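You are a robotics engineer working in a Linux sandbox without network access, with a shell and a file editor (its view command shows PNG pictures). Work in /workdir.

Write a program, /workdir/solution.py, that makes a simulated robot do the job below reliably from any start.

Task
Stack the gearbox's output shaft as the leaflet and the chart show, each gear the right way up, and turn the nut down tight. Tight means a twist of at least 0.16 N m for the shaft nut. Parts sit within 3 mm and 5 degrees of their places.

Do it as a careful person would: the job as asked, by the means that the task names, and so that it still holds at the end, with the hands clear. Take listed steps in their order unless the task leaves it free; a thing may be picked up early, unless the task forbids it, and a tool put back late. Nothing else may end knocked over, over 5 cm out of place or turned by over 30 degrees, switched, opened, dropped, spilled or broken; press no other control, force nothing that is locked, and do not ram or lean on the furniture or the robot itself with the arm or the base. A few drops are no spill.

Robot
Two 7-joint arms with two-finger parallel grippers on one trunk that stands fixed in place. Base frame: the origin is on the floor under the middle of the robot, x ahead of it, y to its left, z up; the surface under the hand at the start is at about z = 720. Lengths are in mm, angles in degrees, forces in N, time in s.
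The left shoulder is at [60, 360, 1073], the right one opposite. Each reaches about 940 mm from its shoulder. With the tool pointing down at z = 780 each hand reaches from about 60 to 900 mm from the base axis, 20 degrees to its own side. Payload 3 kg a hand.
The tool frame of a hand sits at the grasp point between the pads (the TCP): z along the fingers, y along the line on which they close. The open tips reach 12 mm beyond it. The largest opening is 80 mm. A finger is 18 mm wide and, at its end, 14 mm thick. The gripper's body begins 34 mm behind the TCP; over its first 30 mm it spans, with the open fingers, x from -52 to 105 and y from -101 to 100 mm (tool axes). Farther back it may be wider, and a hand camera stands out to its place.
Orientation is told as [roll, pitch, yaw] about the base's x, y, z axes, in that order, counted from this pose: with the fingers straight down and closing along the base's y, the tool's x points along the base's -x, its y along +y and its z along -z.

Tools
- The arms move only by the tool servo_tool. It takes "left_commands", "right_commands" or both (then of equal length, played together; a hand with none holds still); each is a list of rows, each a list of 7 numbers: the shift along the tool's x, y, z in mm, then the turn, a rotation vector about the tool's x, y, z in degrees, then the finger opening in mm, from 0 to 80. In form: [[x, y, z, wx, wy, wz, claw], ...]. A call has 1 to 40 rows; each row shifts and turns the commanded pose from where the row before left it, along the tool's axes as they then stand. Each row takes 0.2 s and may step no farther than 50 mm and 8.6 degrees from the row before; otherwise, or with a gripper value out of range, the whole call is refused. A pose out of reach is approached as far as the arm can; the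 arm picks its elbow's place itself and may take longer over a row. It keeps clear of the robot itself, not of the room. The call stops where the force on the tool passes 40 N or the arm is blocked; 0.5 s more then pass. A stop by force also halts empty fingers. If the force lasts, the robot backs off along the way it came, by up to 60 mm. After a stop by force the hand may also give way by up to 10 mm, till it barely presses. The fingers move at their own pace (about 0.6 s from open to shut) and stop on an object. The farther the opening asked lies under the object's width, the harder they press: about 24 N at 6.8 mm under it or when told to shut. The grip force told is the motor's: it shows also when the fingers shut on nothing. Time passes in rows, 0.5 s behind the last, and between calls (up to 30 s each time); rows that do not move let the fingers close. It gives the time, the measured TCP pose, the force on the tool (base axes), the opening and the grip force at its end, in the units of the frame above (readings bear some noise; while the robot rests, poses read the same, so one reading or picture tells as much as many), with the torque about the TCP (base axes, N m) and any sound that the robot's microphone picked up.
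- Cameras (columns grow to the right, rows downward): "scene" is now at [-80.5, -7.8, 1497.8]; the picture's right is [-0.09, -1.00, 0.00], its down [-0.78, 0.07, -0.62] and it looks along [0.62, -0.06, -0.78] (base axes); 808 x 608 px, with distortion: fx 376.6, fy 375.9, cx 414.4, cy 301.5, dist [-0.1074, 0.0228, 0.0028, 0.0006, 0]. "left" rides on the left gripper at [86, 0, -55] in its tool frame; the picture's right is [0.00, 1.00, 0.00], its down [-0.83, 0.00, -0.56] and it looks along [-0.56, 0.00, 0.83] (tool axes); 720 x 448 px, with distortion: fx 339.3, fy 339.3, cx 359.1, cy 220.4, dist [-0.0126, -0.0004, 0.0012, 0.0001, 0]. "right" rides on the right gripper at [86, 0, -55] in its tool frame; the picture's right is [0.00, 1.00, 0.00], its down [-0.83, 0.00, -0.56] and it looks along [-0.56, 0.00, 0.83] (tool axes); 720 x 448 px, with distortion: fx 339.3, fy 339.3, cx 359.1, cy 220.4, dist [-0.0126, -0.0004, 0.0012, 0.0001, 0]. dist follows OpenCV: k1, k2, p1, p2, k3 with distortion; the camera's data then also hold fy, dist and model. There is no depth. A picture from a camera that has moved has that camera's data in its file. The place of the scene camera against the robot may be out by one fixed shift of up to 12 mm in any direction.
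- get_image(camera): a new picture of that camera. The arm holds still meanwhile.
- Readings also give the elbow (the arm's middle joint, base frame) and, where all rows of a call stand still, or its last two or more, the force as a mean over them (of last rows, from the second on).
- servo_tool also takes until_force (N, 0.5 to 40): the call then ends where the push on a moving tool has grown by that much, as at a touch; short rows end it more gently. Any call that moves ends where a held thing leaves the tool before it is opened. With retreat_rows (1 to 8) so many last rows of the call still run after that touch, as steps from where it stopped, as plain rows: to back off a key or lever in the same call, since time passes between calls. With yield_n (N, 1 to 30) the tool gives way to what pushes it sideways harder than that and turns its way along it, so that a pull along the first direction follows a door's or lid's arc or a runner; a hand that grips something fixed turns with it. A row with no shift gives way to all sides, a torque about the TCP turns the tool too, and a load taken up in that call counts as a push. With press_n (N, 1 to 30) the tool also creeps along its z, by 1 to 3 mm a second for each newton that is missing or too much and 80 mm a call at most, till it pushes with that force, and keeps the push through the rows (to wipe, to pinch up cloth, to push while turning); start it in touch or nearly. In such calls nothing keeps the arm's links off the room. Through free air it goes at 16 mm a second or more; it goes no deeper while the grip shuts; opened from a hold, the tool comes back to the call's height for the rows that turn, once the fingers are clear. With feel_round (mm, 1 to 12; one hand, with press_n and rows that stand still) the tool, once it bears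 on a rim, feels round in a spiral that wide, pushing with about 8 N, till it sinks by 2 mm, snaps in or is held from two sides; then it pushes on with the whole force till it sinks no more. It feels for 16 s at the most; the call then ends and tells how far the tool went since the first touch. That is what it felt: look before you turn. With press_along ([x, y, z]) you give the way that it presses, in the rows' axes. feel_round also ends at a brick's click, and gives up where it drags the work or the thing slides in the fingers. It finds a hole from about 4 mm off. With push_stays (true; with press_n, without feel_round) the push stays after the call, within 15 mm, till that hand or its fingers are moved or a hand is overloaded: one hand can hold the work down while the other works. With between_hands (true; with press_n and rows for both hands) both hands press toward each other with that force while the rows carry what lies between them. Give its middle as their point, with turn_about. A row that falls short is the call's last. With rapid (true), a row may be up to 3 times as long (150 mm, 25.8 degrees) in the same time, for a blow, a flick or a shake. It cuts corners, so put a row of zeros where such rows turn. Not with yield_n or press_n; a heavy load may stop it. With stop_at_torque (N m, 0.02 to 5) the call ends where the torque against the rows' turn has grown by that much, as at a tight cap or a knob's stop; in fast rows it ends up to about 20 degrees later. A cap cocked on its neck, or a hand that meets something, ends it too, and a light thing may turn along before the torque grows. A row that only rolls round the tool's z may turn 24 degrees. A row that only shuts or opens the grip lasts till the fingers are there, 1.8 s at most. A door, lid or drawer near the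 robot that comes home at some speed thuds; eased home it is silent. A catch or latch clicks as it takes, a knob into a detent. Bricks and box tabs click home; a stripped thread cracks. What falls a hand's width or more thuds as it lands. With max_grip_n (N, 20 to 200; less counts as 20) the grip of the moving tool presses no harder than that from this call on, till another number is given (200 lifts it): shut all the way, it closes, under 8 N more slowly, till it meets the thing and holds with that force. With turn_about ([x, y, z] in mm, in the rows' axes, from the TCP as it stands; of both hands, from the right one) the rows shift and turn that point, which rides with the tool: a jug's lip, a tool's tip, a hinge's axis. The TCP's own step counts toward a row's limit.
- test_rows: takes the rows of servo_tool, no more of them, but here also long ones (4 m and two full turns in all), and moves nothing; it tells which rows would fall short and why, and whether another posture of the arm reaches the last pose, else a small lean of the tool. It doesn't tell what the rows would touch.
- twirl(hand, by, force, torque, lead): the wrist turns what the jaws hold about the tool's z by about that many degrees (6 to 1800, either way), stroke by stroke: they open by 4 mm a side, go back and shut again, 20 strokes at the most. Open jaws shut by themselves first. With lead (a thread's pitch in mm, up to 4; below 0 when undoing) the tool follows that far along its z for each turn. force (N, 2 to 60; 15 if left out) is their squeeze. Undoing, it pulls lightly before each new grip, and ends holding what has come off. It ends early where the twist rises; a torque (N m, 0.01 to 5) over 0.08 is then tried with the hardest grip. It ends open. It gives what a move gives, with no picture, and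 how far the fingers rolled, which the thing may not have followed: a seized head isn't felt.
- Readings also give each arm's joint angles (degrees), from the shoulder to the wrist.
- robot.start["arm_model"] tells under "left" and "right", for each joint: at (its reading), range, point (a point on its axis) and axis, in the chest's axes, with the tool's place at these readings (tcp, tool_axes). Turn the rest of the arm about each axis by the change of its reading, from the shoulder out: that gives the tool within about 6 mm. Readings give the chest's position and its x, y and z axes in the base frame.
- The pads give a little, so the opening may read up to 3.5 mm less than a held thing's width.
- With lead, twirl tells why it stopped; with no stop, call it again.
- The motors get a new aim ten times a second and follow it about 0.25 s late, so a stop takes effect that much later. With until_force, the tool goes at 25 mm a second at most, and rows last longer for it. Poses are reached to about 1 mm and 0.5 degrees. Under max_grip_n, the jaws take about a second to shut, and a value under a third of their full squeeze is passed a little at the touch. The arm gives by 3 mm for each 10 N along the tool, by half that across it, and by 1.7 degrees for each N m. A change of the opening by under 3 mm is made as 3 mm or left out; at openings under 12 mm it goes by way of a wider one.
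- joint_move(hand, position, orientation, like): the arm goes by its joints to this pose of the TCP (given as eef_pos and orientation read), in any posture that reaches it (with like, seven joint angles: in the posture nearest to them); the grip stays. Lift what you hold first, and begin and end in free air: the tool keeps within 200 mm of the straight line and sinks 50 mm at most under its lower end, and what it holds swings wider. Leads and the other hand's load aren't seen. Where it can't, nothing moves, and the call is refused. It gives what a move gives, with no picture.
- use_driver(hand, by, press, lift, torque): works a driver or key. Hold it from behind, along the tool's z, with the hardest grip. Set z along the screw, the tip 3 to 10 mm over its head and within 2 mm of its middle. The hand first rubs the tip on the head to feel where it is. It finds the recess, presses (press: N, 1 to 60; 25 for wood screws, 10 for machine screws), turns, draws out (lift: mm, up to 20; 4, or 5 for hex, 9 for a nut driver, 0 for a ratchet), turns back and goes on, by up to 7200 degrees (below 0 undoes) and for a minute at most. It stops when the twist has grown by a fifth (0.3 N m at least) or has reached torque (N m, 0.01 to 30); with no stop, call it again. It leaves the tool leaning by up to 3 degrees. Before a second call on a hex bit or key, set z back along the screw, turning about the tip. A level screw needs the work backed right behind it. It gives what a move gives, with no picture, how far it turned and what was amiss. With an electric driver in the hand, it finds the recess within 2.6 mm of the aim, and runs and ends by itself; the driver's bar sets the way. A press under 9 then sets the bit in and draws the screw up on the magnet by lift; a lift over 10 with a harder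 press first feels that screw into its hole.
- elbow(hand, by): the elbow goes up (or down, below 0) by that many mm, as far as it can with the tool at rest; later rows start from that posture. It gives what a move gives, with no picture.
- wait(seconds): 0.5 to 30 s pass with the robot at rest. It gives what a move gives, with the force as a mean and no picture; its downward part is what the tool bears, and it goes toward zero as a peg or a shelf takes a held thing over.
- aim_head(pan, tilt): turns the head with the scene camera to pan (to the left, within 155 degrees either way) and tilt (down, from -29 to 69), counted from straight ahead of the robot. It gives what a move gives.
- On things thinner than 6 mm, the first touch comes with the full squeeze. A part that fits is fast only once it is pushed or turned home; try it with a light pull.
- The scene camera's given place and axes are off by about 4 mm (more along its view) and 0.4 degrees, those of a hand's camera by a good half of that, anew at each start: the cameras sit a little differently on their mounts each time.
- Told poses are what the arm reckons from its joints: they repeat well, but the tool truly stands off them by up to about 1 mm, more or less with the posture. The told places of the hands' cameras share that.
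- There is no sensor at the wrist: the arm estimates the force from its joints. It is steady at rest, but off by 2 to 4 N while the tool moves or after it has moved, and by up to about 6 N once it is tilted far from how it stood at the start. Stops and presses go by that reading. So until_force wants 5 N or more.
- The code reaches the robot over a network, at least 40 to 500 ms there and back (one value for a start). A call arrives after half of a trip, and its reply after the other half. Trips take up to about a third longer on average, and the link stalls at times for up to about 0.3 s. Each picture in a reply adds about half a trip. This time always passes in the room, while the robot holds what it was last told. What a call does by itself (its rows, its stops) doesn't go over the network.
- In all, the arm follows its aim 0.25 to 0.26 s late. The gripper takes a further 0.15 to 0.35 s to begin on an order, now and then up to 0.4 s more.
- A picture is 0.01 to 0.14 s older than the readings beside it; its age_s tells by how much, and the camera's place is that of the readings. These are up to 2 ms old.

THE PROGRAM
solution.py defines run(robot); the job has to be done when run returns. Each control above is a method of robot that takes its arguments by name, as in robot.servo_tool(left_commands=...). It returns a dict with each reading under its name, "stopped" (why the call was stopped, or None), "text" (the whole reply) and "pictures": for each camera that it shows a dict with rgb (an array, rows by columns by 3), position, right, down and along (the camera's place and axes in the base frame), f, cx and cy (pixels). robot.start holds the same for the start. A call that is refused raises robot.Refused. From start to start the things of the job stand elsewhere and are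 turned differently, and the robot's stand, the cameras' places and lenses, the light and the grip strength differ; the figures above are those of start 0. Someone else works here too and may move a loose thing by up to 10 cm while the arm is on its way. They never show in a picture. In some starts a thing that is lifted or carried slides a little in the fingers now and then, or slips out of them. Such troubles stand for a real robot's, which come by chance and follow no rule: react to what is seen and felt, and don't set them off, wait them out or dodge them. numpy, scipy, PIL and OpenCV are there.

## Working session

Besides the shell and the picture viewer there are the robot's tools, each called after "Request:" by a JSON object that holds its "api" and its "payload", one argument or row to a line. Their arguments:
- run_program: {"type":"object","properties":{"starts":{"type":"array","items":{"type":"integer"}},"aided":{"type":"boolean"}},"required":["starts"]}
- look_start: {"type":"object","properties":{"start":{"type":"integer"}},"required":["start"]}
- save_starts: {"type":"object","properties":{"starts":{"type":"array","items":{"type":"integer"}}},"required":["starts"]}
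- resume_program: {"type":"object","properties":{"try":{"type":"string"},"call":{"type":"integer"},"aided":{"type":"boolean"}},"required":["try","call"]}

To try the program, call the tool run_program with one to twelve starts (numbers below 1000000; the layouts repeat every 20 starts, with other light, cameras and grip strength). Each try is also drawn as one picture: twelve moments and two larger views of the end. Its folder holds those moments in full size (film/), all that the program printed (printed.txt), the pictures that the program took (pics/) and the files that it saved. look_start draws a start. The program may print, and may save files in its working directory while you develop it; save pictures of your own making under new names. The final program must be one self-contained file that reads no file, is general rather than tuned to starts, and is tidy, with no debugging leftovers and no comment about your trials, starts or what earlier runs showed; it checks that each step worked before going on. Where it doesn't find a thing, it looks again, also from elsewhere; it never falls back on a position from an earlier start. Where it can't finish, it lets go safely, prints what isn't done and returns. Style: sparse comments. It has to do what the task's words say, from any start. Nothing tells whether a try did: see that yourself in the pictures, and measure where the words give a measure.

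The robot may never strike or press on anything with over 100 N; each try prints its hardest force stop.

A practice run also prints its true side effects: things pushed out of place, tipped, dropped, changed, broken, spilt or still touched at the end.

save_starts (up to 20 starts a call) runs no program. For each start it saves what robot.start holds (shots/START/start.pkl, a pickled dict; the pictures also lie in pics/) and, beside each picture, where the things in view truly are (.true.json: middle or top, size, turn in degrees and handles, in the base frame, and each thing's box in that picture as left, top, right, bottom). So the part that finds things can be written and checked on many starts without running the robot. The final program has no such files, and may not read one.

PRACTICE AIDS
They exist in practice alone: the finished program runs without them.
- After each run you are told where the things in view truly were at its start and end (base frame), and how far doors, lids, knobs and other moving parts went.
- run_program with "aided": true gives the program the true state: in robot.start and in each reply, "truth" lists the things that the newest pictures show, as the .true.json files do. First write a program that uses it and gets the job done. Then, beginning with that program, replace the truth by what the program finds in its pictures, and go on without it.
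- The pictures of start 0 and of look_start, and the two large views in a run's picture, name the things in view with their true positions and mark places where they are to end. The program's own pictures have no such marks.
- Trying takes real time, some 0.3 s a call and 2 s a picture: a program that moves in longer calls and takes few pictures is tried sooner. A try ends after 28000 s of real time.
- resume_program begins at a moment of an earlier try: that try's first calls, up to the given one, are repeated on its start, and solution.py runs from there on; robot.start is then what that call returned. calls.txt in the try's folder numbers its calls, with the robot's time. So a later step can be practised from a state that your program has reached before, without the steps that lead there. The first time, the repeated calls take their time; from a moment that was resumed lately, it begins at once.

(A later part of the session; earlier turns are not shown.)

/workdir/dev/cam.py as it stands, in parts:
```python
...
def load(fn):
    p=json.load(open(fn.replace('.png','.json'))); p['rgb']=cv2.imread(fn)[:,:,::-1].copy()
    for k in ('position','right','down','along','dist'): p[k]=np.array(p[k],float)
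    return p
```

View /workdir/v/a.png

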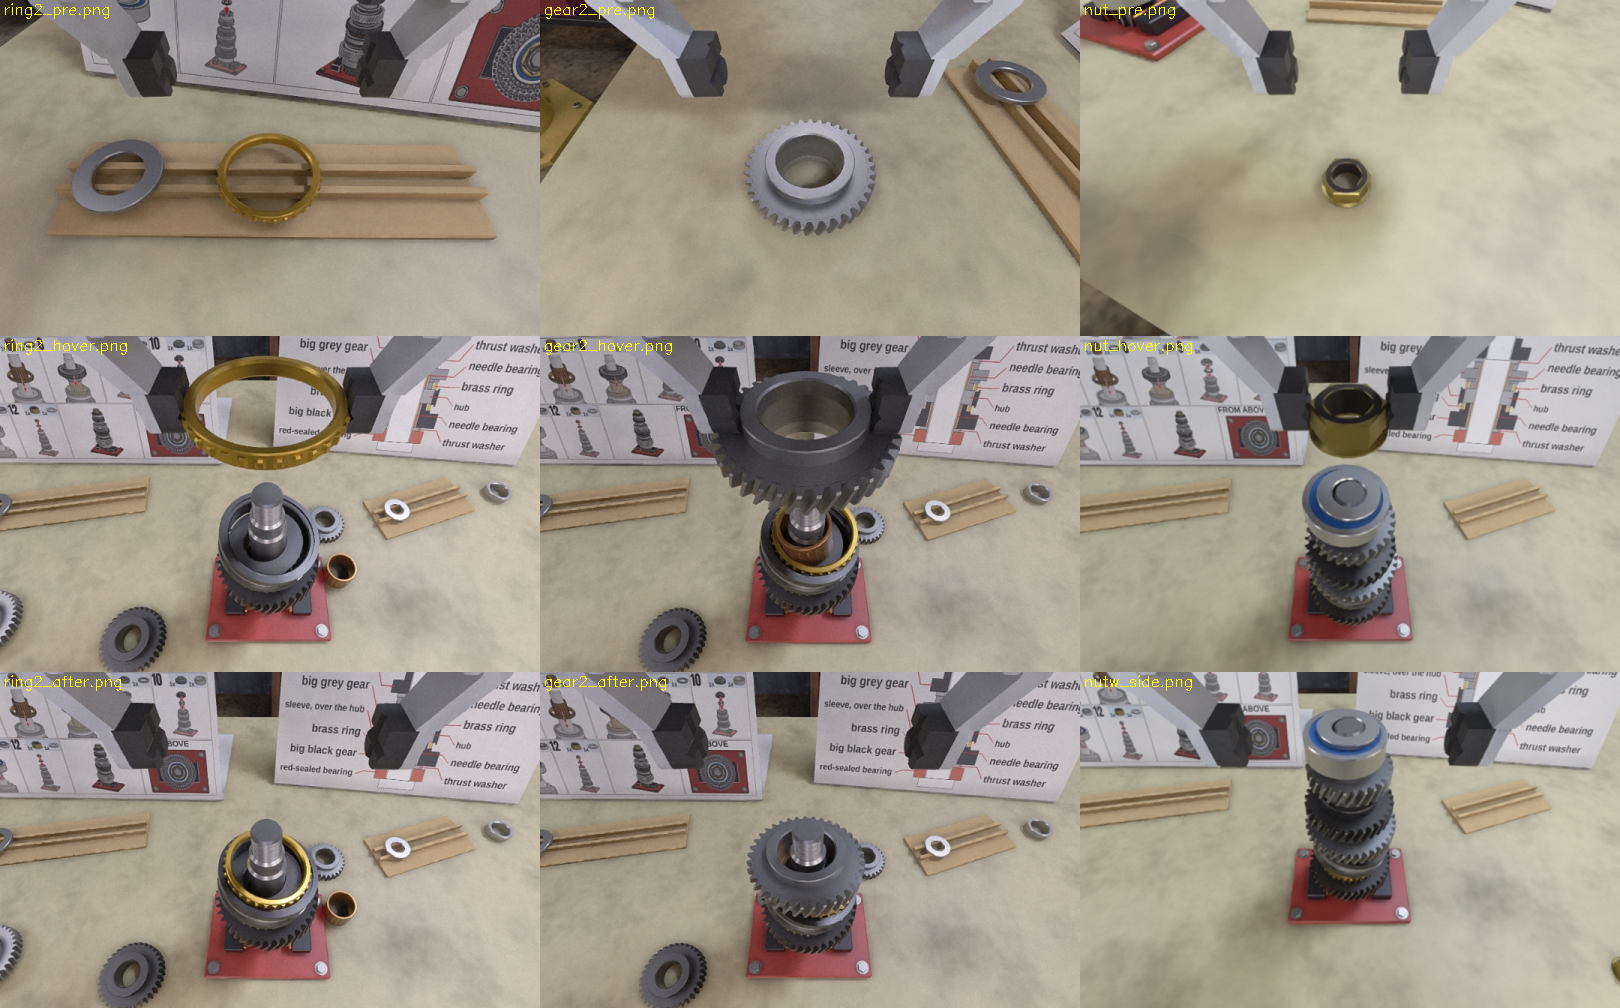

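```bash
cd /workdir; sed -n 272,330p runs/008_start0/calls.txt | cut -c1-150; python3 -c "
import pickle
s=pickle.load(open('shots/0/start.pkl','rb'))
print(s.keys())
for h in ('left','right'): print(s['arm_model'][h])
print({k:v for k,v in s['pictures']['left'].items() if k!='rgb'})
for i in range(20):
    s=pickle.load(open(f'shots/{i}/start.pkl','rb')); print(i,s['left_eef_pos'],s['right_eef_pos'],s['chest position'],s['chest axes'][0],s['head pan, tilt'])
import numpy as np; print(np.load('dev/shafts.npy').round())
"
```

```text
272 423.6 s servo_tool
273 425.5 s servo_tool
274 428.2 s servo_tool
275 428.4 s get_image
276 429.6 s servo_tool
277 430.9 s servo_tool
278 432.8 s servo_tool
279 434.1 s servo_tool
280 435.0 s servo_tool
281 438.1 s servo_tool
282 439.6 s servo_tool
283 441.5 s servo_tool
284 441.7 s get_image
285 444.3 s servo_tool
286 447.9 s joint_move
287 448.9 s servo_tool
288 449.1 s get_image
289 452.8 s servo_tool
290 455.4 s servo_tool
291 455.6 s get_image
292 457.1 s servo_tool
293 458.4 s servo_tool
294 458.6 s get_image
295 459.9 s servo_tool
296 460.1 s get_image
297 461.4 s servo_tool
298 464.4 s servo_tool
299 468.7 s servo_tool
300 471.5 s servo_tool
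301 471.7 s get_image
302 472.7 s servo_tool
303 474.0 s servo_tool
304 475.9 s servo_tool
305 476.1 s get_image
306 478.5 s servo_tool
307 483.0 s joint_move
308 483.9 s servo_tool
309 484.1 s get_image
310 487.9 s servo_tool
311 490.2 s servo_tool
312 491.1 s servo_tool
313 492.0 s servo_tool
314 492.9 s servo_tool
315 493.9 s servo_tool
316 494.8 s servo_tool
317 495.0 s get_image
318 496.6 s servo_tool
319 498.0 s servo_tool
320 498.2 s get_image
321 499.4 s servo_tool
322 499.6 s get_image
323 500.9 s servo_tool
324 503.8 s servo_tool
325 506.9 s servo_tool
326 509.7 s servo_tool
327 509.9 s get_image
328 510.9 s servo_tool
329 512.0 s servo_tool
330 513.9 s servo_tool
dict_keys(['stopped', 'text', 'time', 'left_eef_pos', 'left_orientation', 'left_force', 'left_moment', 'left_opening', 'left_grasp_force', 'left_joint angles', 'left_elbow', 'right_eef_pos', 'right_orientation', 'right_force', 'right_moment', 'right_opening', 'right_grasp_force', 'right_joint angles', 'right_elbow', 'chest position', 'chest axes', 'head pan, tilt', 'pictures', 'arm_model'])
{'at': [18.82, 14.7, 4.81, 84.07, -1.23, 81.28, 23.66], 'range': [[-164.0, 164.0], [-99.0, 99.0], [-164.0, 164.0], [6.0, 174.0], [-164.0, 164.0], [-33.0, 179.0], [-209.0, 119.0]], 'point': [[60.0, 360.0, 0.0], [60.0, 360.0, 0.0], [135.9, 334.1, 305.7], [208.9, 301.9, 284.8], [568.7, 146.2, 308.1], [568.7, 146.2, 308.1], [649.3, 110.8, 201.1]], 'axis': [[0.0, 0.0, -1.0], [0.3226, 0.9465, 0.0], [-0.2402, 0.0819, -0.9673], [0.3983, 0.917, -0.0213], [-0.9053, 0.3967, 0.1516], [0.4014, 0.9159, -0.0001], [0.0, 0.0001, 1.0]], 'slides': [False, False, False, False, False, False, False], 'tcp': [649.3, 110.8, 101.1], 'tool_axes': [[-1.0, 0.0001, 0.0], [0.0001, 1.0, -0.0001], [0.0, -0.0001, -1.0]]}
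{'at': [2.34, -20.57, 0.23, 125.94, 0.19, 74.56, 2.51], 'range': [[-164.0, 164.0], [-99.0, 99.0], [-164.0, 164.0], [6.0, 174.0], [-164.0, 164.0], [-33.0, 179.0], [-209.0, 119.0]], 'point': [[60.0, -360.0, 0.0], [60.0, -360.0, 0.0], [-50.9, -364.5, 295.9], [26.3, -361.0, 324.8], [418.0, -343.6, 302.6], [418.0, -343.6, 302.6], [506.0, -339.6, 195.6]], 'axis': [[0.0, 0.0, 1.0], [-0.0408, 0.9992, 0.0], [-0.351, -0.0143, 0.9363], [-0.0446, 0.999, -0.0014], [0.9633, 0.0426, -0.2652], [-0.0437, 0.999, 0.0018], [0.001, 0.0019, -1.0]], 'slides': [False, False, False, False, False, False, False], 'tcp': [506.1, -339.4, 95.6], 'tool_axes': [[-1.0, 0.0001, -0.001], [0.0001, 1.0, 0.0019], [0.001, 0.0019, -1.0]]}
{'position': array([ 564. ,  112. , 1228.8]), 'right': array([-2.0e-04,  1.0e+00, -1.3e-03]), 'down': array([0.8265, 0.0009, 0.5628]), 'along': array([ 0.5628, -0.0009, -0.8265]), 'f': 339.3, 'cx': 359.1, 'cy': 220.4, 'fy': 339.3, 'dist': array([-0.0126, -0.0004,  0.0012,  0.0001,  0.    ]), 'model': 'radial', 'age_s': 0.046}
0 [649.3, 110.8, 1174.1] [506.2, -339.3, 1168.6] [-0.1, -0.2, 1073.0] [1.0, 0.0, 0.0] [-5.3, 51.5]
1 [593.3, 243.4, 1196.6] [479.1, -222.8, 1154.2] [-0.3, 0.0, 1073.0] [1.0, 0.0, 0.0] [12.4, 53.9]
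2 [616.6, 248.1, 1173.5] [509.8, -235.0, 1191.8] [0.1, 0.1, 1073.0] [1.0, 0.0, 0.0] [-2.2, 48.6]
3 [580.3, 168.1, 1200.4] [421.3, -294.7, 1150.7] [-0.1, 0.2, 1073.0] [1.0, -0.0004, 0.0] [-4.2, 48.0]
4 [598.9, 194.3, 1207.8] [490.6, -356.3, 1173.6] [0.0, -0.2, 1073.1] [1.0, 0.0, 0.0] [2.6, 48.8]
5 [650.6, 186.9, 1215.0] [551.7, -316.6, 1116.1] [-0.1, 0.1, 1073.0] [1.0, 0.0, 0.0] [-3.6, 55.5]
6 [569.1, 154.7, 1194.1] [577.5, -274.1, 1184.1] [0.2, 0.0, 1073.1] [1.0, 0.0, 0.0] [5.5, 51.3]
7 [535.5, 212.0, 1126.9] [455.2, -271.0, 1212.7] [-0.1, -0.1, 1073.0] [1.0, -0.0004, 0.0] [-1.5, 45.7]
8 [559.6, 152.9, 1172.0] [624.7, -283.7, 1127.4] [-0.2, 0.1, 1073.0] [1.0, 0.0, 0.0] [-4.6, 47.3]
9 [531.6, 133.8, 1130.1] [573.4, -378.7, 1161.3] [-0.1, 0.3, 1073.0] [1.0, 0.0, 0.0] [-0.8, 48.1]
10 [494.2, 263.2, 1219.5] [528.9, -226.8, 1171.9] [-0.0, 0.2, 1073.1] [1.0, -0.0004, 0.0] [1.4, 44.7]
11 [543.1, 294.4, 1159.5] [651.6, -87.7, 1196.6] [-0.1, -0.0, 1073.1] [1.0, -0.0004, 0.0] [11.5, 52.6]
12 [630.7, 100.8, 1214.2] [563.0, -360.3, 1191.2] [-0.0, 0.0, 1072.9] [1.0, -0.0004, 0.0] [-4.8, 57.1]
13 [512.6, 314.2, 1186.1] [582.3, -158.2, 1162.9] [0.0, 0.0, 1073.0] [1.0, 0.0, 0.0] [3.0, 48.5]
14 [625.0, 132.4, 1168.0] [503.3, -283.5, 1153.0] [-0.1, 0.1, 1072.9] [1.0, 0.0, 0.0] [0.8, 52.5]
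15 [626.4, 154.4, 1146.2] [527.7, -342.0, 1147.2] [0.1, 0.1, 1073.0] [1.0, 0.0, 0.0] [0.1, 53.8]
16 [498.6, 258.1, 1130.5] [495.5, -183.2, 1173.9] [-0.1, -0.1, 1072.8] [1.0, 0.0, 0.0] [7.5, 50.7]
17 [444.9, 301.5, 1211.2] [634.2, -77.3, 1211.9] [0.3, 0.2, 1072.9] [1.0, -0.0004, 0.0] [8.6, 48.2]
18 [478.0, 82.8, 1194.7] [506.3, -376.2, 1159.6] [-0.1, -0.0, 1073.0] [1.0, 0.0, 0.0] [-4.6, 46.4]
19 [597.8, 95.0, 1172.0] [457.6, -333.3, 1139.9] [-0.1, 0.1, 1072.9] [1.0, -0.0004, 0.0] [-0.4, 49.3]
[[552.   0.]
 [492. 146.]
 [596.  56.]
 [560. -52.]
 [586.  14.]
 [436. -58.]
 [550.  44.]
 [656.  58.]
 [598.   8.]
 [608.   8.]
 [642.  -4.]
 [484. 150.]
 [596. -44.]
 [596.  92.]
 [490.  56.]
 [498. -50.]
 [548. 106.]
 [592. 156.]
 [636. -12.]
 [538.  10.]]
```

```bash
cd /workdir; python3 -c "
import json,numpy as np
S=np.load('dev/shafts.npy')-[7,0]
for i in range(20):
    t=json.load(open(f'shots/{i}/pics/000_scene.true.json'))
    T=t['things'] if 'things' in t else t
    P=np.array([x['centre'][:2] for x in T])-S[i]
    d=np.hypot(*P.T); o=np.argsort(d)[:3]
    print(i,len(T),P.min(0).round(),P.max(0).round(),[(T[k]['name'][:8],P[k].round().tolist()) for k in o])
print([k for k in t])
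"
```

```text
0 16 [-172. -439.] [157. 406.] [('needle b', [27.0, -88.0]), ('fourth g', [100.0, -78.0]), ('synchro ', [60.0, 115.0])]
1 16 [-162. -439.] [129. 474.] [('needle b', [-58.0, 81.0]), ('large ba', [-100.0, -42.0]), ('nut wash', [46.0, -115.0])]
2 16 [-153. -451.] [129. 382.] [('needle b', [94.0, 56.0]), ('third ge', [-124.0, 50.0]), ('synchro ', [-133.0, -104.0])]
3 16 [-185. -445.] [152. 409.] [('spacer r', [2.0, -90.0]), ('synchro ', [82.0, -40.0]), ('needle b', [33.0, 136.0])]
4 16 [-129. -462.] [158. 444.] [('fourth g', [-28.0, -112.0]), ('needle b', [-111.0, -47.0]), ('synchro ', [122.0, -11.0])]
5 16 [-155. -379.] [170. 490.] [('fourth g', [-37.0, -99.0]), ('third ge', [-56.0, 117.0]), ('spacer r', [73.0, -114.0])]
6 16 [-148. -447.] [153. 394.] [('synchro ', [-111.0, -50.0]), ('third ge', [-94.0, 95.0]), ('fourth g', [144.0, -99.0])]
7 16 [-136. -548.] [170. 465.] [('third ge', [-98.0, 87.0]), ('fourth g', [2.0, -148.0]), ('brass sy', [170.0, 131.0])]
8 16 [-123. -530.] [148. 432.] [('synchro ', [-123.0, 36.0]), ('third ge', [-72.0, 130.0]), ('spacer r', [148.0, -62.0])]
9 16 [-163. -423.] [144. 341.] [('third ge', [-5.0, 96.0]), ('synchro ', [-97.0, 62.0]), ('needle b', [122.0, 55.0])]
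10 16 [-160. -388.] [162. 440.] [('third ge', [95.0, 46.0]), ('fourth g', [3.0, -117.0]), ('spacer r', [112.0, -61.0])]
11 16 [-139. -394.] [156. 399.] [('small ba', [-81.0, 30.0]), ('fourth g', [-67.0, -81.0]), ('second g', [-80.0, 118.0])]
12 16 [-124. -468.] [146. 444.] [('fourth g', [94.0, -46.0]), ('needle b', [-108.0, -3.0]), ('spacer r', [42.0, -128.0])]
13 16 [-160. -278.] [171. 384.] [('large ba', [98.0, -15.0]), ('nut wash', [74.0, -103.0]), ('spacer r', [-135.0, 34.0])]
14 16 [-153. -452.] [123. 368.] [('synchro ', [-77.0, -58.0]), ('needle b', [-81.0, 72.0]), ('fourth g', [48.0, -115.0])]
15 16 [-182. -425.] [153. 469.] [('spacer r', [-99.0, -34.0]), ('synchro ', [-130.0, 75.0]), ('third ge', [-16.0, 153.0])]
16 16 [-146. -481.] [133. 377.] [('spacer r', [-58.0, -111.0]), ('synchro ', [128.0, -14.0]), ('fourth g', [76.0, -104.0])]
17 16 [-143. -493.] [143. 369.] [('spacer r', [-66.0, 19.0]), ('synchro ', [94.0, -65.0]), ('needle b', [-131.0, -16.0])]
18 16 [-150. -447.] [178. 440.] [('fourth g', [-69.0, -37.0]), ('large ba', [-67.0, 54.0]), ('small ba', [22.0, -133.0])]
19 16 [-155. -443.] [148. 431.] [('needle b', [-100.0, 46.0]), ('third ge', [104.0, 60.0]), ('fourth g', [45.0, -113.0])]
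['time_s', 'things']
```

```bash
mkdir -p /workdir/src && cd /workdir && cat > src/a_core.py <<'EOF'
"""Stacks the gearbox's output shaft and tightens its nut. Units: mm, degrees, N."""
from collections import namedtuple

import cv2
import numpy as np
from scipy.ndimage import gaussian_filter1d, maximum_filter, maximum_filter1d
from scipy.optimize import least_squares, linear_sum_assignment
from scipy.spatial.transform import Rotation as Rot

HANDS = ('left', 'right')
SIDE = {'left': 1, 'right': -1}
DOWN = np.diag([-1., 1., -1.])
UP = np.array([0., 0., 1.])
TABLE = 720.


class Trouble(Exception):
    """A step did not work out."""


def attitude(yaw=0., pitch=0., roll=0.):
    return Rot.from_euler('xyz', [roll, pitch, yaw], degrees=True).as_matrix() @ DOWN


def turn(vector):
    return Rot.from_rotvec(np.radians(vector)).as_matrix()


def unit(v):
    return v / np.maximum(np.linalg.norm(v, axis=-1, keepdims=True), 1e-9)


def at(xy, z):
    return np.array([xy[0], xy[1], z], float)


def gap(a, b):
    return float(np.hypot(a[0] - b[0], a[1] - b[1]))


def angle(a, b):
    return float(np.degrees(np.arccos(np.clip(unit(a) @ unit(b), -1, 1))))


class Kinematics:
    """Forward and inverse kinematics of one arm, for many postures at once."""

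    def __init__(self, model, chest):
        self.zero = np.array(model['at'], float)
        self.limits = np.array(model['range'], float)
        self.points = np.array(model['point']) + chest
        self.axes = unit(np.array(model['axis'], float))
        self.tcp = np.array(model['tcp']) + chest
        self.tool = Rot.from_matrix(np.array(model['tool_axes']).T).as_matrix()
        self.cross = np.array([np.cross(np.eye(3), a) for a in self.axes])

    def forward(self, q):
        a = np.radians(np.atleast_2d(q) - self.zero)[:, :, None, None]
        R, t = np.tile(np.eye(3), (len(a), 1, 1)), np.zeros((len(a), 3))
        points, axes = [], []
        for i, K in enumerate(self.cross):
            points.append(R @ self.points[i] + t)
            axes.append(R @ self.axes[i])
            R = R @ (np.eye(3) + np.sin(a[:, i]) * K + (1 - np.cos(a[:, i])) * (K @ K))
            t = points[-1] - R @ self.points[i]
        return R @ self.tcp + t, R @ self.tool, np.stack(points, 1), np.stack(axes, 1)

    def inverse(self, p, R, seeds, rounds=50):
        """Gives the postures, whether each reaches, and how far each is from a singular one."""
        q = np.atleast_2d(seeds).astype(float)
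        for _ in range(rounds):
            t, Q, points, axes = self.forward(q)
            error = np.c_[(p - t) / 300, Rot.from_matrix(R @ Q.transpose(0, 2, 1)).as_rotvec()]
            Jt = np.concatenate([np.cross(axes, t[:, None] - points) / 300, axes], 2)
            J = Jt.transpose(0, 2, 1)
            step = (Jt @ np.linalg.solve(J @ Jt + 1e-3 * np.eye(6), error[..., None]))[..., 0]
            step /= np.maximum(1, abs(step).max(1, keepdims=True) / 0.35)
            q = np.clip(q + np.degrees(step), self.limits[:, 0] + 4, self.limits[:, 1] - 4)
        return q, np.linalg.norm(error, axis=1) < 2e-3, np.linalg.svd(J, compute_uv=False)[:, -1]

    def balls(self, q):
        """Spheres that cover the wrist, the forearm and the elbow."""
        t, R, points, axes = self.forward(q)
        wrist, z = points[:, 5], R[:, :, 2]
        out = unit(np.cross(z, np.cross(t - wrist, z)))
        side = np.cross(out, z)
        back = axes[:, 4] * np.sign(((points[:, 3] - wrist) * axes[:, 4]).sum(1))[:, None]
        centres = [wrist, wrist + 80 * side, wrist + 85 * side + 80 * back, wrist + 60 * side + 160 * back,
                   wrist + 220 * back, wrist + 300 * back, points[:, 3],
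                   wrist + 85 * out - 35 * z, wrist + 85 * out + 15 * z]
        return np.stack(centres, 1), np.array([60., 56, 42, 52, 62, 62, 85, 54, 52])

    def upright(self, hand, p, yaw=0.):
        """A guess at the elbow-up posture over p."""
        bearing = np.degrees(np.arctan2(p[1] - self.points[0, 1], p[0] - self.points[0, 0]))
        roll = (bearing - yaw + 225) % 360 - 225
        return np.array([-SIDE[hand] * bearing, 15, 0, 110, 0, 55, roll])
EOF
cat > dev/s1.py <<'EOF'
import pickle
def onz_map(p, X):
    A = np.array([p['right'], p['down'], p['along']]); c = (X - p['position']) @ A.T
    x, y = c[..., 0] / c[..., 2], c[..., 1] / c[..., 2]; k1, k2, p1, p2, k3 = p['dist']; r2 = x * x + y * y
    g = 1 + r2 * (k1 + r2 * (k2 + r2 * k3))
    return np.stack([p['f'] * (x * g + 2 * p1 * x * y + p2 * (r2 + 2 * x * x)) + p['cx'], p['fy'] * (y * g + p1 * (r2 + 2 * y * y) + 2 * p2 * x * y) + p['cy']], -1).astype(np.float32)
def plate(p):
    xs, ys = np.arange(300, 780, 2.), np.arange(-300, 400, 2.)
    X = np.stack([*np.meshgrid(xs, ys, indexing='ij'), np.full((len(xs), len(ys)), 728.)], -1)
    im = cv2.remap(p['rgb'], onz_map(p, X), None, cv2.INTER_LINEAR).astype(float)
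    red = ((im[..., 0] > 1.5 * im[..., 1]) & (im[..., 2] > 0.7 * im[..., 1]) & (im[..., 0] > 50)).astype(np.float32)
    s = cv2.blur(red, (65, 51)); s = cv2.GaussianBlur(s, (0, 0), 2)
    i, j = np.unravel_index(s.argmax(), s.shape)
    return np.array([xs[i], ys[j]])
def run(robot):
    S = plate(robot.start['pictures']['scene']); print(S)
    kin = {h: Kinematics(robot.start['arm_model'][h], np.array(robot.start['chest position'])) for h in HANDS}
    last = [robot.start]
    def jm(h, p, R, yaw=0):
        q, ok, sv = kin[h].inverse(p, R, kin[h].upright(h, p, yaw))
        last[0] = robot.joint_move(hand=h, position=[float(v) for v in p], orientation=[float(v) for v in Rot.from_matrix(R @ DOWN).as_euler('xyz', degrees=True)], like=q[0].tolist())
        if not ok[0] or np.abs(np.array(last[0][h + '_joint angles']) - q[0]).max() > 5: print(h, ok, q.round(), last[0][h + '_joint angles'])
    def pic(h, nm):
        o = robot.get_image(camera=h); pickle.dump((o['pictures'][h], {k: v for k, v in last[0].items() if k != 'pictures'}, o.get('truth')), open(nm + '.pkl', 'wb'))
    def look(h, dy):
        eye = np.array([max(S[0] - 150, 340), S[1] + SIDE[h] * dy, 1100.])
        a = np.degrees(np.arctan2(S[0] + np.array([-230, 230]) - eye[0], eye[2] - TABLE)).mean()
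        R = attitude(0, 34 - a - 2)
        jm(h, eye - R @ [86, 0, -55], R); pic(h, f'sv_{h}_{dy}')
    look('left', 430); look('right', 430)
    for h in HANDS:
        look(h, 270); look(h, 110)
        jm(h, at(S, 1010), DOWN); pic(h, f'top_{h}')
        if h == 'left': jm(h, np.array([430, SIDE[h] * 480, 1080.]), DOWN)
    print(last[0]['time'])
EOF
cat src/a_core.py dev/s1.py > solution.py; python3 -c "
import solution,pickle,numpy as np
S=np.load('dev/shafts.npy')
for i in range(20):
    s=pickle.load(open(f'shots/{i}/start.pkl','rb')); print(solution.plate(s['pictures']['scene'])-S[i],end=' ')
print(solution.attitude(0,20)@[-.56,0,.83])
"
```

```text
[0. 0.] [0. 0.] [ 0. -2.] [0. 0.] [ 0. -2.] [0. 0.] [0. 0.] [ 0. -2.] [ 0. -2.] [ 0. -2.] [-2.  0.] [0. 0.] [ 0. -2.] [0. 0.] [ 0. -2.] [0. 0.] [ 0. -2.] [ 0. -2.] [0. 0.] [0. 0.] [ 0.24235115  0.         -0.97147616]
```

Request:
{"api": "run_program", "payload": {
  "starts": [1,3,5,7,10,12,13,17,18,19],
  "aided": true
}}

```text
start 1: the program ran to its end; ended at 20 s after 17 calls; force stops 0; side effects: none; picture: runs/009_start1/film.png
truly, at the start (base frame, mm): large ball bearing middle [385.0, 104.0, 728.0], turned 55.0 degrees; thrust washer middle [541.0, -53.0, 735.0], turned -83.0 degrees; needle bearing middle [427.0, 227.0, 734.0], turned -134.0 degrees; first gear middle [489.0, -167.0, 734.0], turned -82.0 degrees; brass synchro ring middle [612.0, 359.0, 737.0], turned -90.0 degrees; synchro hub middle [400.0, 620.0, 728.0], turned -159.0 degrees; shift sleeve middle [456.0, -293.0, 730.0], turned -15.0 degrees; brass synchro ring middle [613.0, 454.0, 737.0], turned -90.0 degrees; needle bearing middle [532.0, 465.0, 734.0], turned -155.0 degrees; second gear middle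 [323.0, 401.0, 734.0], turned 58.0 degrees; thrust washer middle [614.0, 544.0, 735.0], turned -90.0 degrees; third gear middle [438.0, 367.0, 731.0], turned 34.0 degrees; spacer ring middle [335.0, -275.0, 726.0], turned -175.0 degrees; fourth gear middle [429.0, -49.0, 730.0], turned -13.0 degrees; small ball bearing middle [332.0, 11.0, 727.0], turned -91.0 degrees; nut washer middle [531.0, 31.0, 734.0], turned -83.0 degrees
truly, at the end (base frame, mm): large ball bearing middle [385.0, 104.0, 728.0], turned 55.0 degrees; thrust washer middle [541.0, -53.0, 735.0], turned -83.0 degrees; needle bearing middle [427.0, 227.0, 734.0], turned -134.0 degrees; first gear middle [489.0, -167.0, 734.0], turned -82.0 degrees; brass synchro ring middle [612.0, 359.0, 737.0], turned -90.0 degrees; synchro hub middle [400.0, 620.0, 728.0], turned -159.0 degrees; shift sleeve middle [456.0, -293.0, 730.0], turned -15.0 degrees; brass synchro ring middle [613.0, 454.0, 737.0], turned -90.0 degrees; needle bearing middle [532.0, 465.0, 734.0], turned -155.0 degrees; second gear middle [323.0, 401.0, 734.0], turned 58.0 degrees; thrust washer middle [614.0, 544.0, 735.0], turned -90.0 degrees; third gear middle [438.0, 367.0, 731.0], turned 34.0 degrees; spacer ring middle [335.0, -275.0, 726.0], turned -175.0 degrees; fourth gear middle [429.0, -49.0, 730.0], turned -13.0 degrees; small ball bearing middle [332.0, 11.0, 727.0], turned -91.0 degrees; nut washer middle [531.0, 31.0, 734.0], turned -83.0 degrees
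[492. 146.]
right [ True] [[ 43.   6.   2. 117.  11.  69.  40.]] [36.6, 5.8, 8.7, 116.9, 10.7, 68.9, 40.3]
19.2

start 3: the program ran to its end; ended at 18 s after 17 calls; force stops 0; side effects: none; picture: runs/009_start3/film.png
truly, at the start (base frame, mm): large ball bearing middle [509.0, 303.0, 728.0], turned 50.0 degrees; thrust washer middle [681.0, -334.0, 735.0], turned -106.0 degrees; needle bearing middle [385.0, -37.0, 734.0], turned 164.0 degrees; first gear middle [536.0, -328.0, 734.0], turned -84.0 degrees; brass synchro ring middle [663.0, 177.0, 737.0], turned -102.0 degrees; synchro hub middle [635.0, -92.0, 728.0], turned 92.0 degrees; shift sleeve middle [480.0, -497.0, 730.0], turned -83.0 degrees; brass synchro ring middle [683.0, 269.0, 737.0], turned -102.0 degrees; needle bearing middle [586.0, 84.0, 734.0], turned 129.0 degrees; second gear middle [469.0, 184.0, 734.0], turned 114.0 degrees; thrust washer middle [702.0, 357.0, 735.0], turned -102.0 degrees; third gear middle [469.0, 60.0, 731.0], turned 135.0 degrees; spacer ring middle [555.0, -142.0, 726.0], turned 51.0 degrees; fourth gear middle [461.0, -175.0, 730.0], turned 87.0 degrees; small ball bearing middle [368.0, -376.0, 727.0], turned -62.0 degrees; nut washer middle [705.0, -253.0, 734.0], turned -106.0 degrees
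truly, at the end (base frame, mm): large ball bearing middle [509.0, 303.0, 728.0], turned 50.0 degrees; thrust washer middle [681.0, -334.0, 735.0], turned -106.0 degrees; needle bearing middle [385.0, -37.0, 734.0], turned 164.0 degrees; first gear middle [536.0, -328.0, 734.0], turned -84.0 degrees; brass synchro ring middle [663.0, 177.0, 737.0], turned -102.0 degrees; synchro hub middle [635.0, -92.0, 728.0], turned 92.0 degrees; shift sleeve middle [480.0, -497.0, 730.0], turned -83.0 degrees; brass synchro ring middle [683.0, 269.0, 737.0], turned -102.0 degrees; needle bearing middle [586.0, 84.0, 734.0], turned 129.0 degrees; second gear middle [469.0, 184.0, 734.0], turned 114.0 degrees; thrust washer middle [702.0, 357.0, 735.0], turned -102.0 degrees; third gear middle [469.0, 60.0, 731.0], turned 135.0 degrees; spacer ring middle [555.0, -142.0, 726.0], turned 51.0 degrees; fourth gear middle [461.0, -175.0, 730.0], turned 87.0 degrees; small ball bearing middle [368.0, -376.0, 727.0], turned -62.0 degrees; nut washer middle [705.0, -253.0, 734.0], turned -106.0 degrees
[560. -52.]
left [ True] [[ 39.   5.  -6. 118.   9.  71.  29.]] [28.4, 4.6, 4.6, 118.0, 8.5, 70.6, 29.2]
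right [ True] [[ 22.  -3.   1. 128.   6.  70.  20.]] [12.8, -3.3, 10.1, 127.5, 6.9, 70.3, 19.5]
17.6

start 5: the program ran to its end; ended at 17 s after 17 calls; force stops 0; side effects: none; picture: runs/009_start5/film.png
truly, at the start (base frame, mm): large ball bearing middle [472.0, 432.0, 728.0], turned -121.0 degrees; thrust washer middle [599.0, -309.0, 735.0], turned -87.0 degrees; needle bearing middle [307.0, -123.0, 734.0], turned -123.0 degrees; first gear middle [407.0, -306.0, 734.0], turned -172.0 degrees; brass synchro ring middle [559.0, 72.0, 737.0], turned -91.0 degrees; synchro hub middle [274.0, 129.0, 728.0], turned -100.0 degrees; shift sleeve middle [486.0, -437.0, 730.0], turned 130.0 degrees; brass synchro ring middle [561.0, 167.0, 737.0], turned -91.0 degrees; needle bearing middle [308.0, 269.0, 734.0], turned -159.0 degrees; second gear middle [391.0, 200.0, 734.0], turned -11.0 degrees; thrust washer middle [562.0, 257.0, 735.0], turned -91.0 degrees; third gear middle [373.0, 59.0, 731.0], turned -144.0 degrees; spacer ring middle [502.0, -172.0, 726.0], turned -45.0 degrees; fourth gear middle [392.0, -157.0, 730.0], turned 67.0 degrees; small ball bearing middle [292.0, -395.0, 727.0], turned 102.0 degrees; nut washer middle [594.0, -224.0, 734.0], turned -87.0 degrees
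truly, at the end (base frame, mm): large ball bearing middle [472.0, 432.0, 728.0], turned -121.0 degrees; thrust washer middle [599.0, -309.0, 735.0], turned -87.0 degrees; needle bearing middle [307.0, -123.0, 734.0], turned -123.0 degrees; first gear middle [407.0, -306.0, 734.0], turned -172.0 degrees; brass synchro ring middle [559.0, 72.0, 737.0], turned -91.0 degrees; synchro hub middle [274.0, 129.0, 728.0], turned -100.0 degrees; shift sleeve middle [486.0, -437.0, 730.0], turned 130.0 degrees; brass synchro ring middle [561.0, 167.0, 737.0], turned -91.0 degrees; needle bearing middle [308.0, 269.0, 734.0], turned -159.0 degrees; second gear middle [391.0, 200.0, 734.0], turned -11.0 degrees; thrust washer middle [562.0, 257.0, 735.0], turned -91.0 degrees; third gear middle [373.0, 59.0, 731.0], turned -144.0 degrees; spacer ring middle [502.0, -172.0, 726.0], turned -45.0 degrees; fourth gear middle [392.0, -157.0, 730.0], turned 67.0 degrees; small ball bearing middle [292.0, -395.0, 727.0], turned 102.0 degrees; nut washer middle [594.0, -224.0, 734.0], turned -87.0 degrees
[436. -58.]
17.1

start 7: the program ran to its end; ended at 17 s after 17 calls; force stops 0; side effects: none; picture: runs/009_start7/film.png
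truly, at the start (base frame, mm): large ball bearing middle [702.0, 523.0, 728.0], turned 168.0 degrees; thrust washer middle [759.0, -258.0, 735.0], turned -89.0 degrees; needle bearing middle [513.0, -168.0, 734.0], turned 63.0 degrees; first gear middle [622.0, -273.0, 734.0], turned -112.0 degrees; brass synchro ring middle [819.0, 189.0, 737.0], turned -78.0 degrees; synchro hub middle [678.0, 305.0, 728.0], turned 50.0 degrees; shift sleeve middle [558.0, -490.0, 730.0], turned 1.0 degrees; brass synchro ring middle [799.0, 282.0, 737.0], turned -78.0 degrees; needle bearing middle [604.0, 407.0, 734.0], turned -74.0 degrees; second gear middle [554.0, 296.0, 734.0], turned 37.0 degrees; thrust washer middle [780.0, 370.0, 735.0], turned -78.0 degrees; third gear middle [551.0, 145.0, 731.0], turned 162.0 degrees; spacer ring middle [665.0, -168.0, 726.0], turned 118.0 degrees; fourth gear middle [651.0, -90.0, 730.0], turned -21.0 degrees; small ball bearing middle [816.0, -408.0, 727.0], turned -44.0 degrees; nut washer middle [758.0, -173.0, 734.0], turned -89.0 degrees
truly, at the end (base frame, mm): large ball bearing middle [702.0, 523.0, 728.0], turned 168.0 degrees; thrust washer middle [759.0, -258.0, 735.0], turned -89.0 degrees; needle bearing middle [513.0, -168.0, 734.0], turned 63.0 degrees; first gear middle [622.0, -273.0, 734.0], turned -112.0 degrees; brass synchro ring middle [819.0, 189.0, 737.0], turned -78.0 degrees; synchro hub middle [678.0, 305.0, 728.0], turned 50.0 degrees; shift sleeve middle [558.0, -490.0, 730.0], turned 1.0 degrees; brass synchro ring middle [799.0, 282.0, 737.0], turned -78.0 degrees; needle bearing middle [604.0, 407.0, 734.0], turned -74.0 degrees; second gear middle [554.0, 296.0, 734.0], turned 37.0 degrees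; thrust washer middle [780.0, 370.0, 735.0], turned -78.0 degrees; third gear middle [551.0, 145.0, 731.0], turned 162.0 degrees; spacer ring middle [665.0, -168.0, 726.0], turned 118.0 degrees; fourth gear middle [651.0, -90.0, 730.0], turned -21.0 degrees; small ball bearing middle [816.0, -408.0, 727.0], turned -44.0 degrees; nut washer middle [758.0, -173.0, 734.0], turned -89.0 degrees
[656.  56.]
right [ True] [[ 14.   9.   0. 112.   4.  74.  13.]] [9.2, 9.0, 5.5, 111.9, 3.2, 74.2, 13.3]
17.2

start 10: the program ran to its end; ended at 17 s after 17 calls; force stops 0; side effects: none; picture: runs/009_start10/film.png
truly, at the start (base frame, mm): large ball bearing middle [546.0, 436.0, 728.0], turned -24.0 degrees; thrust washer middle [785.0, -297.0, 735.0], turned -98.0 degrees; needle bearing middle [601.0, -348.0, 734.0], turned 65.0 degrees; first gear middle [642.0, -235.0, 734.0], turned 106.0 degrees; brass synchro ring middle [754.0, 144.0, 737.0], turned -92.0 degrees; synchro hub middle [544.0, -113.0, 728.0], turned -12.0 degrees; shift sleeve middle [518.0, -224.0, 730.0], turned -158.0 degrees; brass synchro ring middle [756.0, 239.0, 737.0], turned -92.0 degrees; needle bearing middle [500.0, -14.0, 734.0], turned 51.0 degrees; second gear middle [597.0, 282.0, 734.0], turned -76.0 degrees; thrust washer middle [759.0, 329.0, 735.0], turned -92.0 degrees; third gear middle [730.0, 42.0, 731.0], turned 55.0 degrees; spacer ring middle [747.0, -65.0, 726.0], turned 171.0 degrees; fourth gear middle [638.0, -121.0, 730.0], turned 134.0 degrees; small ball bearing middle [475.0, -392.0, 727.0], turned 84.0 degrees; nut washer middle [797.0, -213.0, 734.0], turned -98.0 degrees
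truly, at the end (base frame, mm): large ball bearing middle [546.0, 436.0, 728.0], turned -24.0 degrees; thrust washer middle [785.0, -297.0, 735.0], turned -98.0 degrees; needle bearing middle [601.0, -348.0, 734.0], turned 65.0 degrees; first gear middle [642.0, -235.0, 734.0], turned 106.0 degrees; brass synchro ring middle [754.0, 144.0, 737.0], turned -92.0 degrees; synchro hub middle [544.0, -113.0, 728.0], turned -12.0 degrees; shift sleeve middle [518.0, -224.0, 730.0], turned -158.0 degrees; brass synchro ring middle [756.0, 239.0, 737.0], turned -92.0 degrees; needle bearing middle [500.0, -14.0, 734.0], turned 51.0 degrees; second gear middle [597.0, 282.0, 734.0], turned -76.0 degrees; thrust washer middle [759.0, 329.0, 735.0], turned -92.0 degrees; third gear middle [730.0, 42.0, 731.0], turned 55.0 degrees; spacer ring middle [747.0, -65.0, 726.0], turned 171.0 degrees; fourth gear middle [638.0, -121.0, 730.0], turned 134.0 degrees; small ball bearing middle [475.0, -392.0, 727.0], turned 84.0 degrees; nut washer middle [797.0, -213.0, 734.0], turned -98.0 degrees
[640.  -4.]
left [ True] [[ -9.   4.   2. 118.  -2.  73.  -6.]] [-3.0, 3.9, -4.1, 118.5, -1.5, 72.9, -6.5]
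left [ True] [[ 12.   5.  -2. 118.   3.  73.   8.]] [5.8, 4.5, 4.0, 117.8, 2.6, 72.8, 8.7]
16.5

start 12: the program ran to its end; ended at 17 s after 17 calls; force stops 0; side effects: none; picture: runs/009_start12/film.png
truly, at the start (base frame, mm): large ball bearing middle [595.0, 400.0, 728.0], turned 135.0 degrees; thrust washer middle [669.0, -345.0, 735.0], turned -95.0 degrees; needle bearing middle [481.0, -47.0, 734.0], turned 104.0 degrees; first gear middle [497.0, -234.0, 734.0], turned -94.0 degrees; brass synchro ring middle [735.0, 164.0, 737.0], turned -87.0 degrees; synchro hub middle [474.0, -122.0, 728.0], turned 101.0 degrees; shift sleeve middle [560.0, -512.0, 730.0], turned -37.0 degrees; brass synchro ring middle [730.0, 259.0, 737.0], turned -87.0 degrees; needle bearing middle [465.0, 326.0, 734.0], turned -80.0 degrees; second gear middle [558.0, 231.0, 734.0], turned -165.0 degrees; thrust washer middle [726.0, 349.0, 735.0], turned -87.0 degrees; third gear middle [549.0, 109.0, 731.0], turned 136.0 degrees; spacer ring middle [631.0, -172.0, 726.0], turned -147.0 degrees; fourth gear middle [683.0, -90.0, 730.0], turned 124.0 degrees; small ball bearing middle [582.0, -404.0, 727.0], turned 177.0 degrees; nut washer middle [676.0, -260.0, 734.0], turned -95.0 degrees
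truly, at the end (base frame, mm): large ball bearing middle [595.0, 400.0, 728.0], turned 135.0 degrees; thrust washer middle [669.0, -345.0, 735.0], turned -95.0 degrees; needle bearing middle [481.0, -47.0, 734.0], turned 104.0 degrees; first gear middle [497.0, -234.0, 734.0], turned -94.0 degrees; brass synchro ring middle [735.0, 164.0, 737.0], turned -87.0 degrees; synchro hub middle [474.0, -122.0, 728.0], turned 101.0 degrees; shift sleeve middle [560.0, -512.0, 730.0], turned -37.0 degrees; brass synchro ring middle [730.0, 259.0, 737.0], turned -87.0 degrees; needle bearing middle [465.0, 326.0, 734.0], turned -80.0 degrees; second gear middle [558.0, 231.0, 734.0], turned -165.0 degrees; thrust washer middle [726.0, 349.0, 735.0], turned -87.0 degrees; third gear middle [549.0, 109.0, 731.0], turned 136.0 degrees; spacer ring middle [631.0, -172.0, 726.0], turned -147.0 degrees; fourth gear middle [683.0, -90.0, 730.0], turned 124.0 degrees; small ball bearing middle [582.0, -404.0, 727.0], turned 177.0 degrees; nut washer middle [676.0, -260.0, 734.0], turned -95.0 degrees
[596. -46.]
left [ True] [[ -4.  -4.   1. 128.  -1.  71.  -2.]] [3.6, -4.0, -6.3, 128.1, -1.1, 71.1, -2.1]
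right [ True] [[-13.  -2.  -0. 126.  -4.  71. -11.]] [-5.4, -2.0, -7.7, 125.6, -3.8, 71.5, -11.5]
left [ True] [[ 18.  -1.  -3. 125.   4.  71.  13.]] [12.1, -1.1, 3.1, 124.8, 4.2, 71.2, 13.4]
right [ True] [[ 21.   3.   1. 120.   6.  72.  20.]] [11.9, 2.6, 10.4, 120.3, 5.4, 71.6, 19.9]
17.1

start 13: the program ran to its end; ended at 20 s after 17 calls; force stops 0; side effects: none; picture: runs/009_start13/film.png
truly, at the start (base frame, mm): large ball bearing middle [687.0, 77.0, 728.0], turned 5.0 degrees; thrust washer middle [666.0, -96.0, 735.0], turned -88.0 degrees; needle bearing middle [759.0, 236.0, 734.0], turned 2.0 degrees; first gear middle [562.0, -186.0, 734.0], turned 6.0 degrees; brass synchro ring middle [658.0, 322.0, 737.0], turned -124.0 degrees; synchro hub middle [451.0, 267.0, 728.0], turned 2.0 degrees; shift sleeve middle [429.0, 26.0, 730.0], turned 70.0 degrees; brass synchro ring middle [710.0, 401.0, 737.0], turned -124.0 degrees; needle bearing middle [567.0, 421.0, 734.0], turned -170.0 degrees; second gear middle [474.0, 360.0, 734.0], turned 174.0 degrees; thrust washer middle [760.0, 476.0, 735.0], turned -124.0 degrees; third gear middle [532.0, 258.0, 731.0], turned 4.0 degrees; spacer ring middle [454.0, 126.0, 726.0], turned -128.0 degrees; fourth gear middle [530.0, -36.0, 730.0], turned -63.0 degrees; small ball bearing middle [441.0, -161.0, 727.0], turned 146.0 degrees; nut washer middle [663.0, -11.0, 734.0], turned -88.0 degrees
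truly, at the end (base frame, mm): large ball bearing middle [687.0, 77.0, 728.0], turned 5.0 degrees; thrust washer middle [666.0, -96.0, 735.0], turned -88.0 degrees; needle bearing middle [759.0, 236.0, 734.0], turned 2.0 degrees; first gear middle [562.0, -186.0, 734.0], turned 6.0 degrees; brass synchro ring middle [658.0, 322.0, 737.0], turned -124.0 degrees; synchro hub middle [451.0, 267.0, 728.0], turned 2.0 degrees; shift sleeve middle [429.0, 26.0, 730.0], turned 70.0 degrees; brass synchro ring middle [710.0, 401.0, 737.0], turned -124.0 degrees; needle bearing middle [567.0, 421.0, 734.0], turned -170.0 degrees; second gear middle [474.0, 360.0, 734.0], turned 174.0 degrees; thrust washer middle [760.0, 476.0, 735.0], turned -124.0 degrees; third gear middle [532.0, 258.0, 731.0], turned 4.0 degrees; spacer ring middle [454.0, 126.0, 726.0], turned -128.0 degrees; fourth gear middle [530.0, -36.0, 730.0], turned -63.0 degrees; small ball bearing middle [441.0, -161.0, 727.0], turned 146.0 degrees; nut washer middle [663.0, -11.0, 734.0], turned -88.0 degrees
[596.  92.]
left [ True] [[ -0.  -4.   0. 128.  -0.  71.  -0.]] [-7.4, -4.0, 7.0, 128.0, 0.4, 71.4, -0.7]
left [ True] [[ 21.  -0.  -3. 123.   5.  71.  15.]] [1.7, -0.1, 15.8, 123.5, 4.7, 71.5, 15.3]
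20.0

start 17: the program ran to its end; ended at 20 s after 17 calls; force stops 0; side effects: none; picture: runs/009_start17/film.png
truly, at the start (base frame, mm): large ball bearing middle [593.0, 463.0, 728.0], turned -48.0 degrees; thrust washer middle [706.0, -89.0, 735.0], turned -105.0 degrees; needle bearing middle [454.0, 140.0, 734.0], turned -86.0 degrees; first gear middle [577.0, -101.0, 734.0], turned -108.0 degrees; brass synchro ring middle [707.0, 340.0, 737.0], turned -91.0 degrees; synchro hub middle [679.0, 91.0, 728.0], turned -38.0 degrees; shift sleeve middle [633.0, -304.0, 730.0], turned -38.0 degrees; brass synchro ring middle [708.0, 435.0, 737.0], turned -91.0 degrees; needle bearing middle [485.0, 506.0, 734.0], turned 54.0 degrees; second gear middle [442.0, 409.0, 734.0], turned 67.0 degrees; thrust washer middle [710.0, 525.0, 735.0], turned -91.0 degrees; third gear middle [599.0, 335.0, 731.0], turned 6.0 degrees; spacer ring middle [519.0, 175.0, 726.0], turned 16.0 degrees; fourth gear middle [451.0, -57.0, 730.0], turned 154.0 degrees; small ball bearing middle [446.0, -337.0, 727.0], turned -170.0 degrees; nut washer middle [728.0, -7.0, 734.0], turned -105.0 degrees
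truly, at the end (base frame, mm): large ball bearing middle [593.0, 463.0, 728.0], turned -48.0 degrees; thrust washer middle [706.0, -89.0, 735.0], turned -105.0 degrees; needle bearing middle [454.0, 140.0, 734.0], turned -86.0 degrees; first gear middle [577.0, -101.0, 734.0], turned -108.0 degrees; brass synchro ring middle [707.0, 340.0, 737.0], turned -91.0 degrees; synchro hub middle [679.0, 91.0, 728.0], turned -38.0 degrees; shift sleeve middle [633.0, -304.0, 730.0], turned -38.0 degrees; brass synchro ring middle [708.0, 435.0, 737.0], turned -91.0 degrees; needle bearing middle [485.0, 506.0, 734.0], turned 54.0 degrees; second gear middle [442.0, 409.0, 734.0], turned 67.0 degrees; thrust washer middle [710.0, 525.0, 735.0], turned -91.0 degrees; third gear middle [599.0, 335.0, 731.0], turned 6.0 degrees; spacer ring middle [519.0, 175.0, 726.0], turned 16.0 degrees; fourth gear middle [451.0, -57.0, 730.0], turned 154.0 degrees; small ball bearing middle [446.0, -337.0, 727.0], turned -170.0 degrees; nut washer middle [728.0, -7.0, 734.0], turned -105.0 degrees
[592. 154.]
left [ True] [[-29.   3.   4. 120.  -7.  72. -21.]] [-21.9, 3.3, -2.6, 119.5, -6.2, 71.5, -21.8]
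right [ True] [[  9.  -4.   0. 128.   3.  71.   8.]] [18.2, -3.4, -8.5, 127.4, 2.0, 71.4, 8.6]
20.1

start 18: the program ran to its end; ended at 18 s after 17 calls; force stops 0; side effects: none; picture: runs/009_start18/film.png
truly, at the start (base frame, mm): large ball bearing middle [562.0, 42.0, 728.0], turned 148.0 degrees; thrust washer middle [681.0, -328.0, 735.0], turned -113.0 degrees; needle bearing middle [479.0, -23.0, 734.0], turned -151.0 degrees; first gear middle [543.0, -279.0, 734.0], turned -77.0 degrees; brass synchro ring middle [662.0, 243.0, 737.0], turned -91.0 degrees; synchro hub middle [754.0, 94.0, 728.0], turned -61.0 degrees; shift sleeve middle [554.0, -459.0, 730.0], turned -11.0 degrees; brass synchro ring middle [663.0, 338.0, 737.0], turned -91.0 degrees; needle bearing middle [807.0, 361.0, 734.0], turned 142.0 degrees; second gear middle [553.0, 334.0, 734.0], turned -19.0 degrees; thrust washer middle [664.0, 428.0, 735.0], turned -91.0 degrees; third gear middle [645.0, 145.0, 731.0], turned -101.0 degrees; spacer ring middle [533.0, -125.0, 726.0], turned -45.0 degrees; fourth gear middle [560.0, -49.0, 730.0], turned 174.0 degrees; small ball bearing middle [651.0, -145.0, 727.0], turned 8.0 degrees; nut washer middle [714.0, -250.0, 734.0], turned -113.0 degrees
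truly, at the end (base frame, mm): large ball bearing middle [562.0, 42.0, 728.0], turned 148.0 degrees; thrust washer middle [681.0, -328.0, 735.0], turned -113.0 degrees; needle bearing middle [479.0, -23.0, 734.0], turned -151.0 degrees; first gear middle [543.0, -279.0, 734.0], turned -77.0 degrees; brass synchro ring middle [662.0, 243.0, 737.0], turned -91.0 degrees; synchro hub middle [754.0, 94.0, 728.0], turned -61.0 degrees; shift sleeve middle [554.0, -459.0, 730.0], turned -11.0 degrees; brass synchro ring middle [663.0, 338.0, 737.0], turned -91.0 degrees; needle bearing middle [807.0, 361.0, 734.0], turned 142.0 degrees; second gear middle [553.0, 334.0, 734.0], turned -19.0 degrees; thrust washer middle [664.0, 428.0, 735.0], turned -91.0 degrees; third gear middle [645.0, 145.0, 731.0], turned -101.0 degrees; spacer ring middle [533.0, -125.0, 726.0], turned -45.0 degrees; fourth gear middle [560.0, -49.0, 730.0], turned 174.0 degrees; small ball bearing middle [651.0, -145.0, 727.0], turned 8.0 degrees; nut washer middle [714.0, -250.0, 734.0], turned -113.0 degrees
[636. -12.]
left [ True] [[ -8.   3.   2. 119.  -2.  73.  -5.]] [6.2, 3.2, -12.5, 119.5, -1.1, 72.6, -6.0]
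17.3

start 19: the program ran to its end; ended at 24 s after 17 calls; force stops 0; side effects: none; picture: runs/009_start19/film.png
truly, at the start (base frame, mm): large ball bearing middle [679.0, -70.0, 728.0], turned -35.0 degrees; thrust washer middle [604.0, -314.0, 735.0], turned -100.0 degrees; needle bearing middle [431.0, 56.0, 734.0], turned 51.0 degrees; first gear middle [443.0, -254.0, 734.0], turned -82.0 degrees; brass synchro ring middle [596.0, 238.0, 737.0], turned -98.0 degrees; synchro hub middle [452.0, 441.0, 728.0], turned -64.0 degrees; shift sleeve middle [589.0, -433.0, 730.0], turned -137.0 degrees; brass synchro ring middle [610.0, 332.0, 737.0], turned -98.0 degrees; needle bearing middle [490.0, 361.0, 734.0], turned 173.0 degrees; second gear middle [421.0, 254.0, 734.0], turned -101.0 degrees; thrust washer middle [622.0, 421.0, 735.0], turned -98.0 degrees; third gear middle [635.0, 70.0, 731.0], turned 112.0 degrees; spacer ring middle [376.0, -409.0, 726.0], turned 118.0 degrees; fourth gear middle [576.0, -103.0, 730.0], turned -31.0 degrees; small ball bearing middle [435.0, -69.0, 727.0], turned 101.0 degrees; nut washer middle [619.0, -230.0, 734.0], turned -100.0 degrees
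truly, at the end (base frame, mm): large ball bearing middle [679.0, -70.0, 728.0], turned -35.0 degrees; thrust washer middle [604.0, -314.0, 735.0], turned -100.0 degrees; needle bearing middle [431.0, 56.0, 734.0], turned 51.0 degrees; first gear middle [443.0, -254.0, 734.0], turned -82.0 degrees; brass synchro ring middle [596.0, 238.0, 737.0], turned -98.0 degrees; synchro hub middle [452.0, 441.0, 728.0], turned -64.0 degrees; shift sleeve middle [589.0, -433.0, 730.0], turned -137.0 degrees; brass synchro ring middle [610.0, 332.0, 737.0], turned -98.0 degrees; needle bearing middle [490.0, 361.0, 734.0], turned 173.0 degrees; second gear middle [421.0, 254.0, 734.0], turned -101.0 degrees; thrust washer middle [622.0, 421.0, 735.0], turned -98.0 degrees; third gear middle [635.0, 70.0, 731.0], turned 112.0 degrees; spacer ring middle [376.0, -409.0, 726.0], turned 118.0 degrees; fourth gear middle [576.0, -103.0, 730.0], turned -31.0 degrees; small ball bearing middle [435.0, -69.0, 727.0], turned 101.0 degrees; nut washer middle [619.0, -230.0, 734.0], turned -100.0 degrees
[538.  10.]
right [ True] [[ 29.  -2.   1. 126.   8.  69.  27.]] [19.8, -2.2, 10.4, 126.3, 8.6, 69.5, 26.1]
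23.3
```

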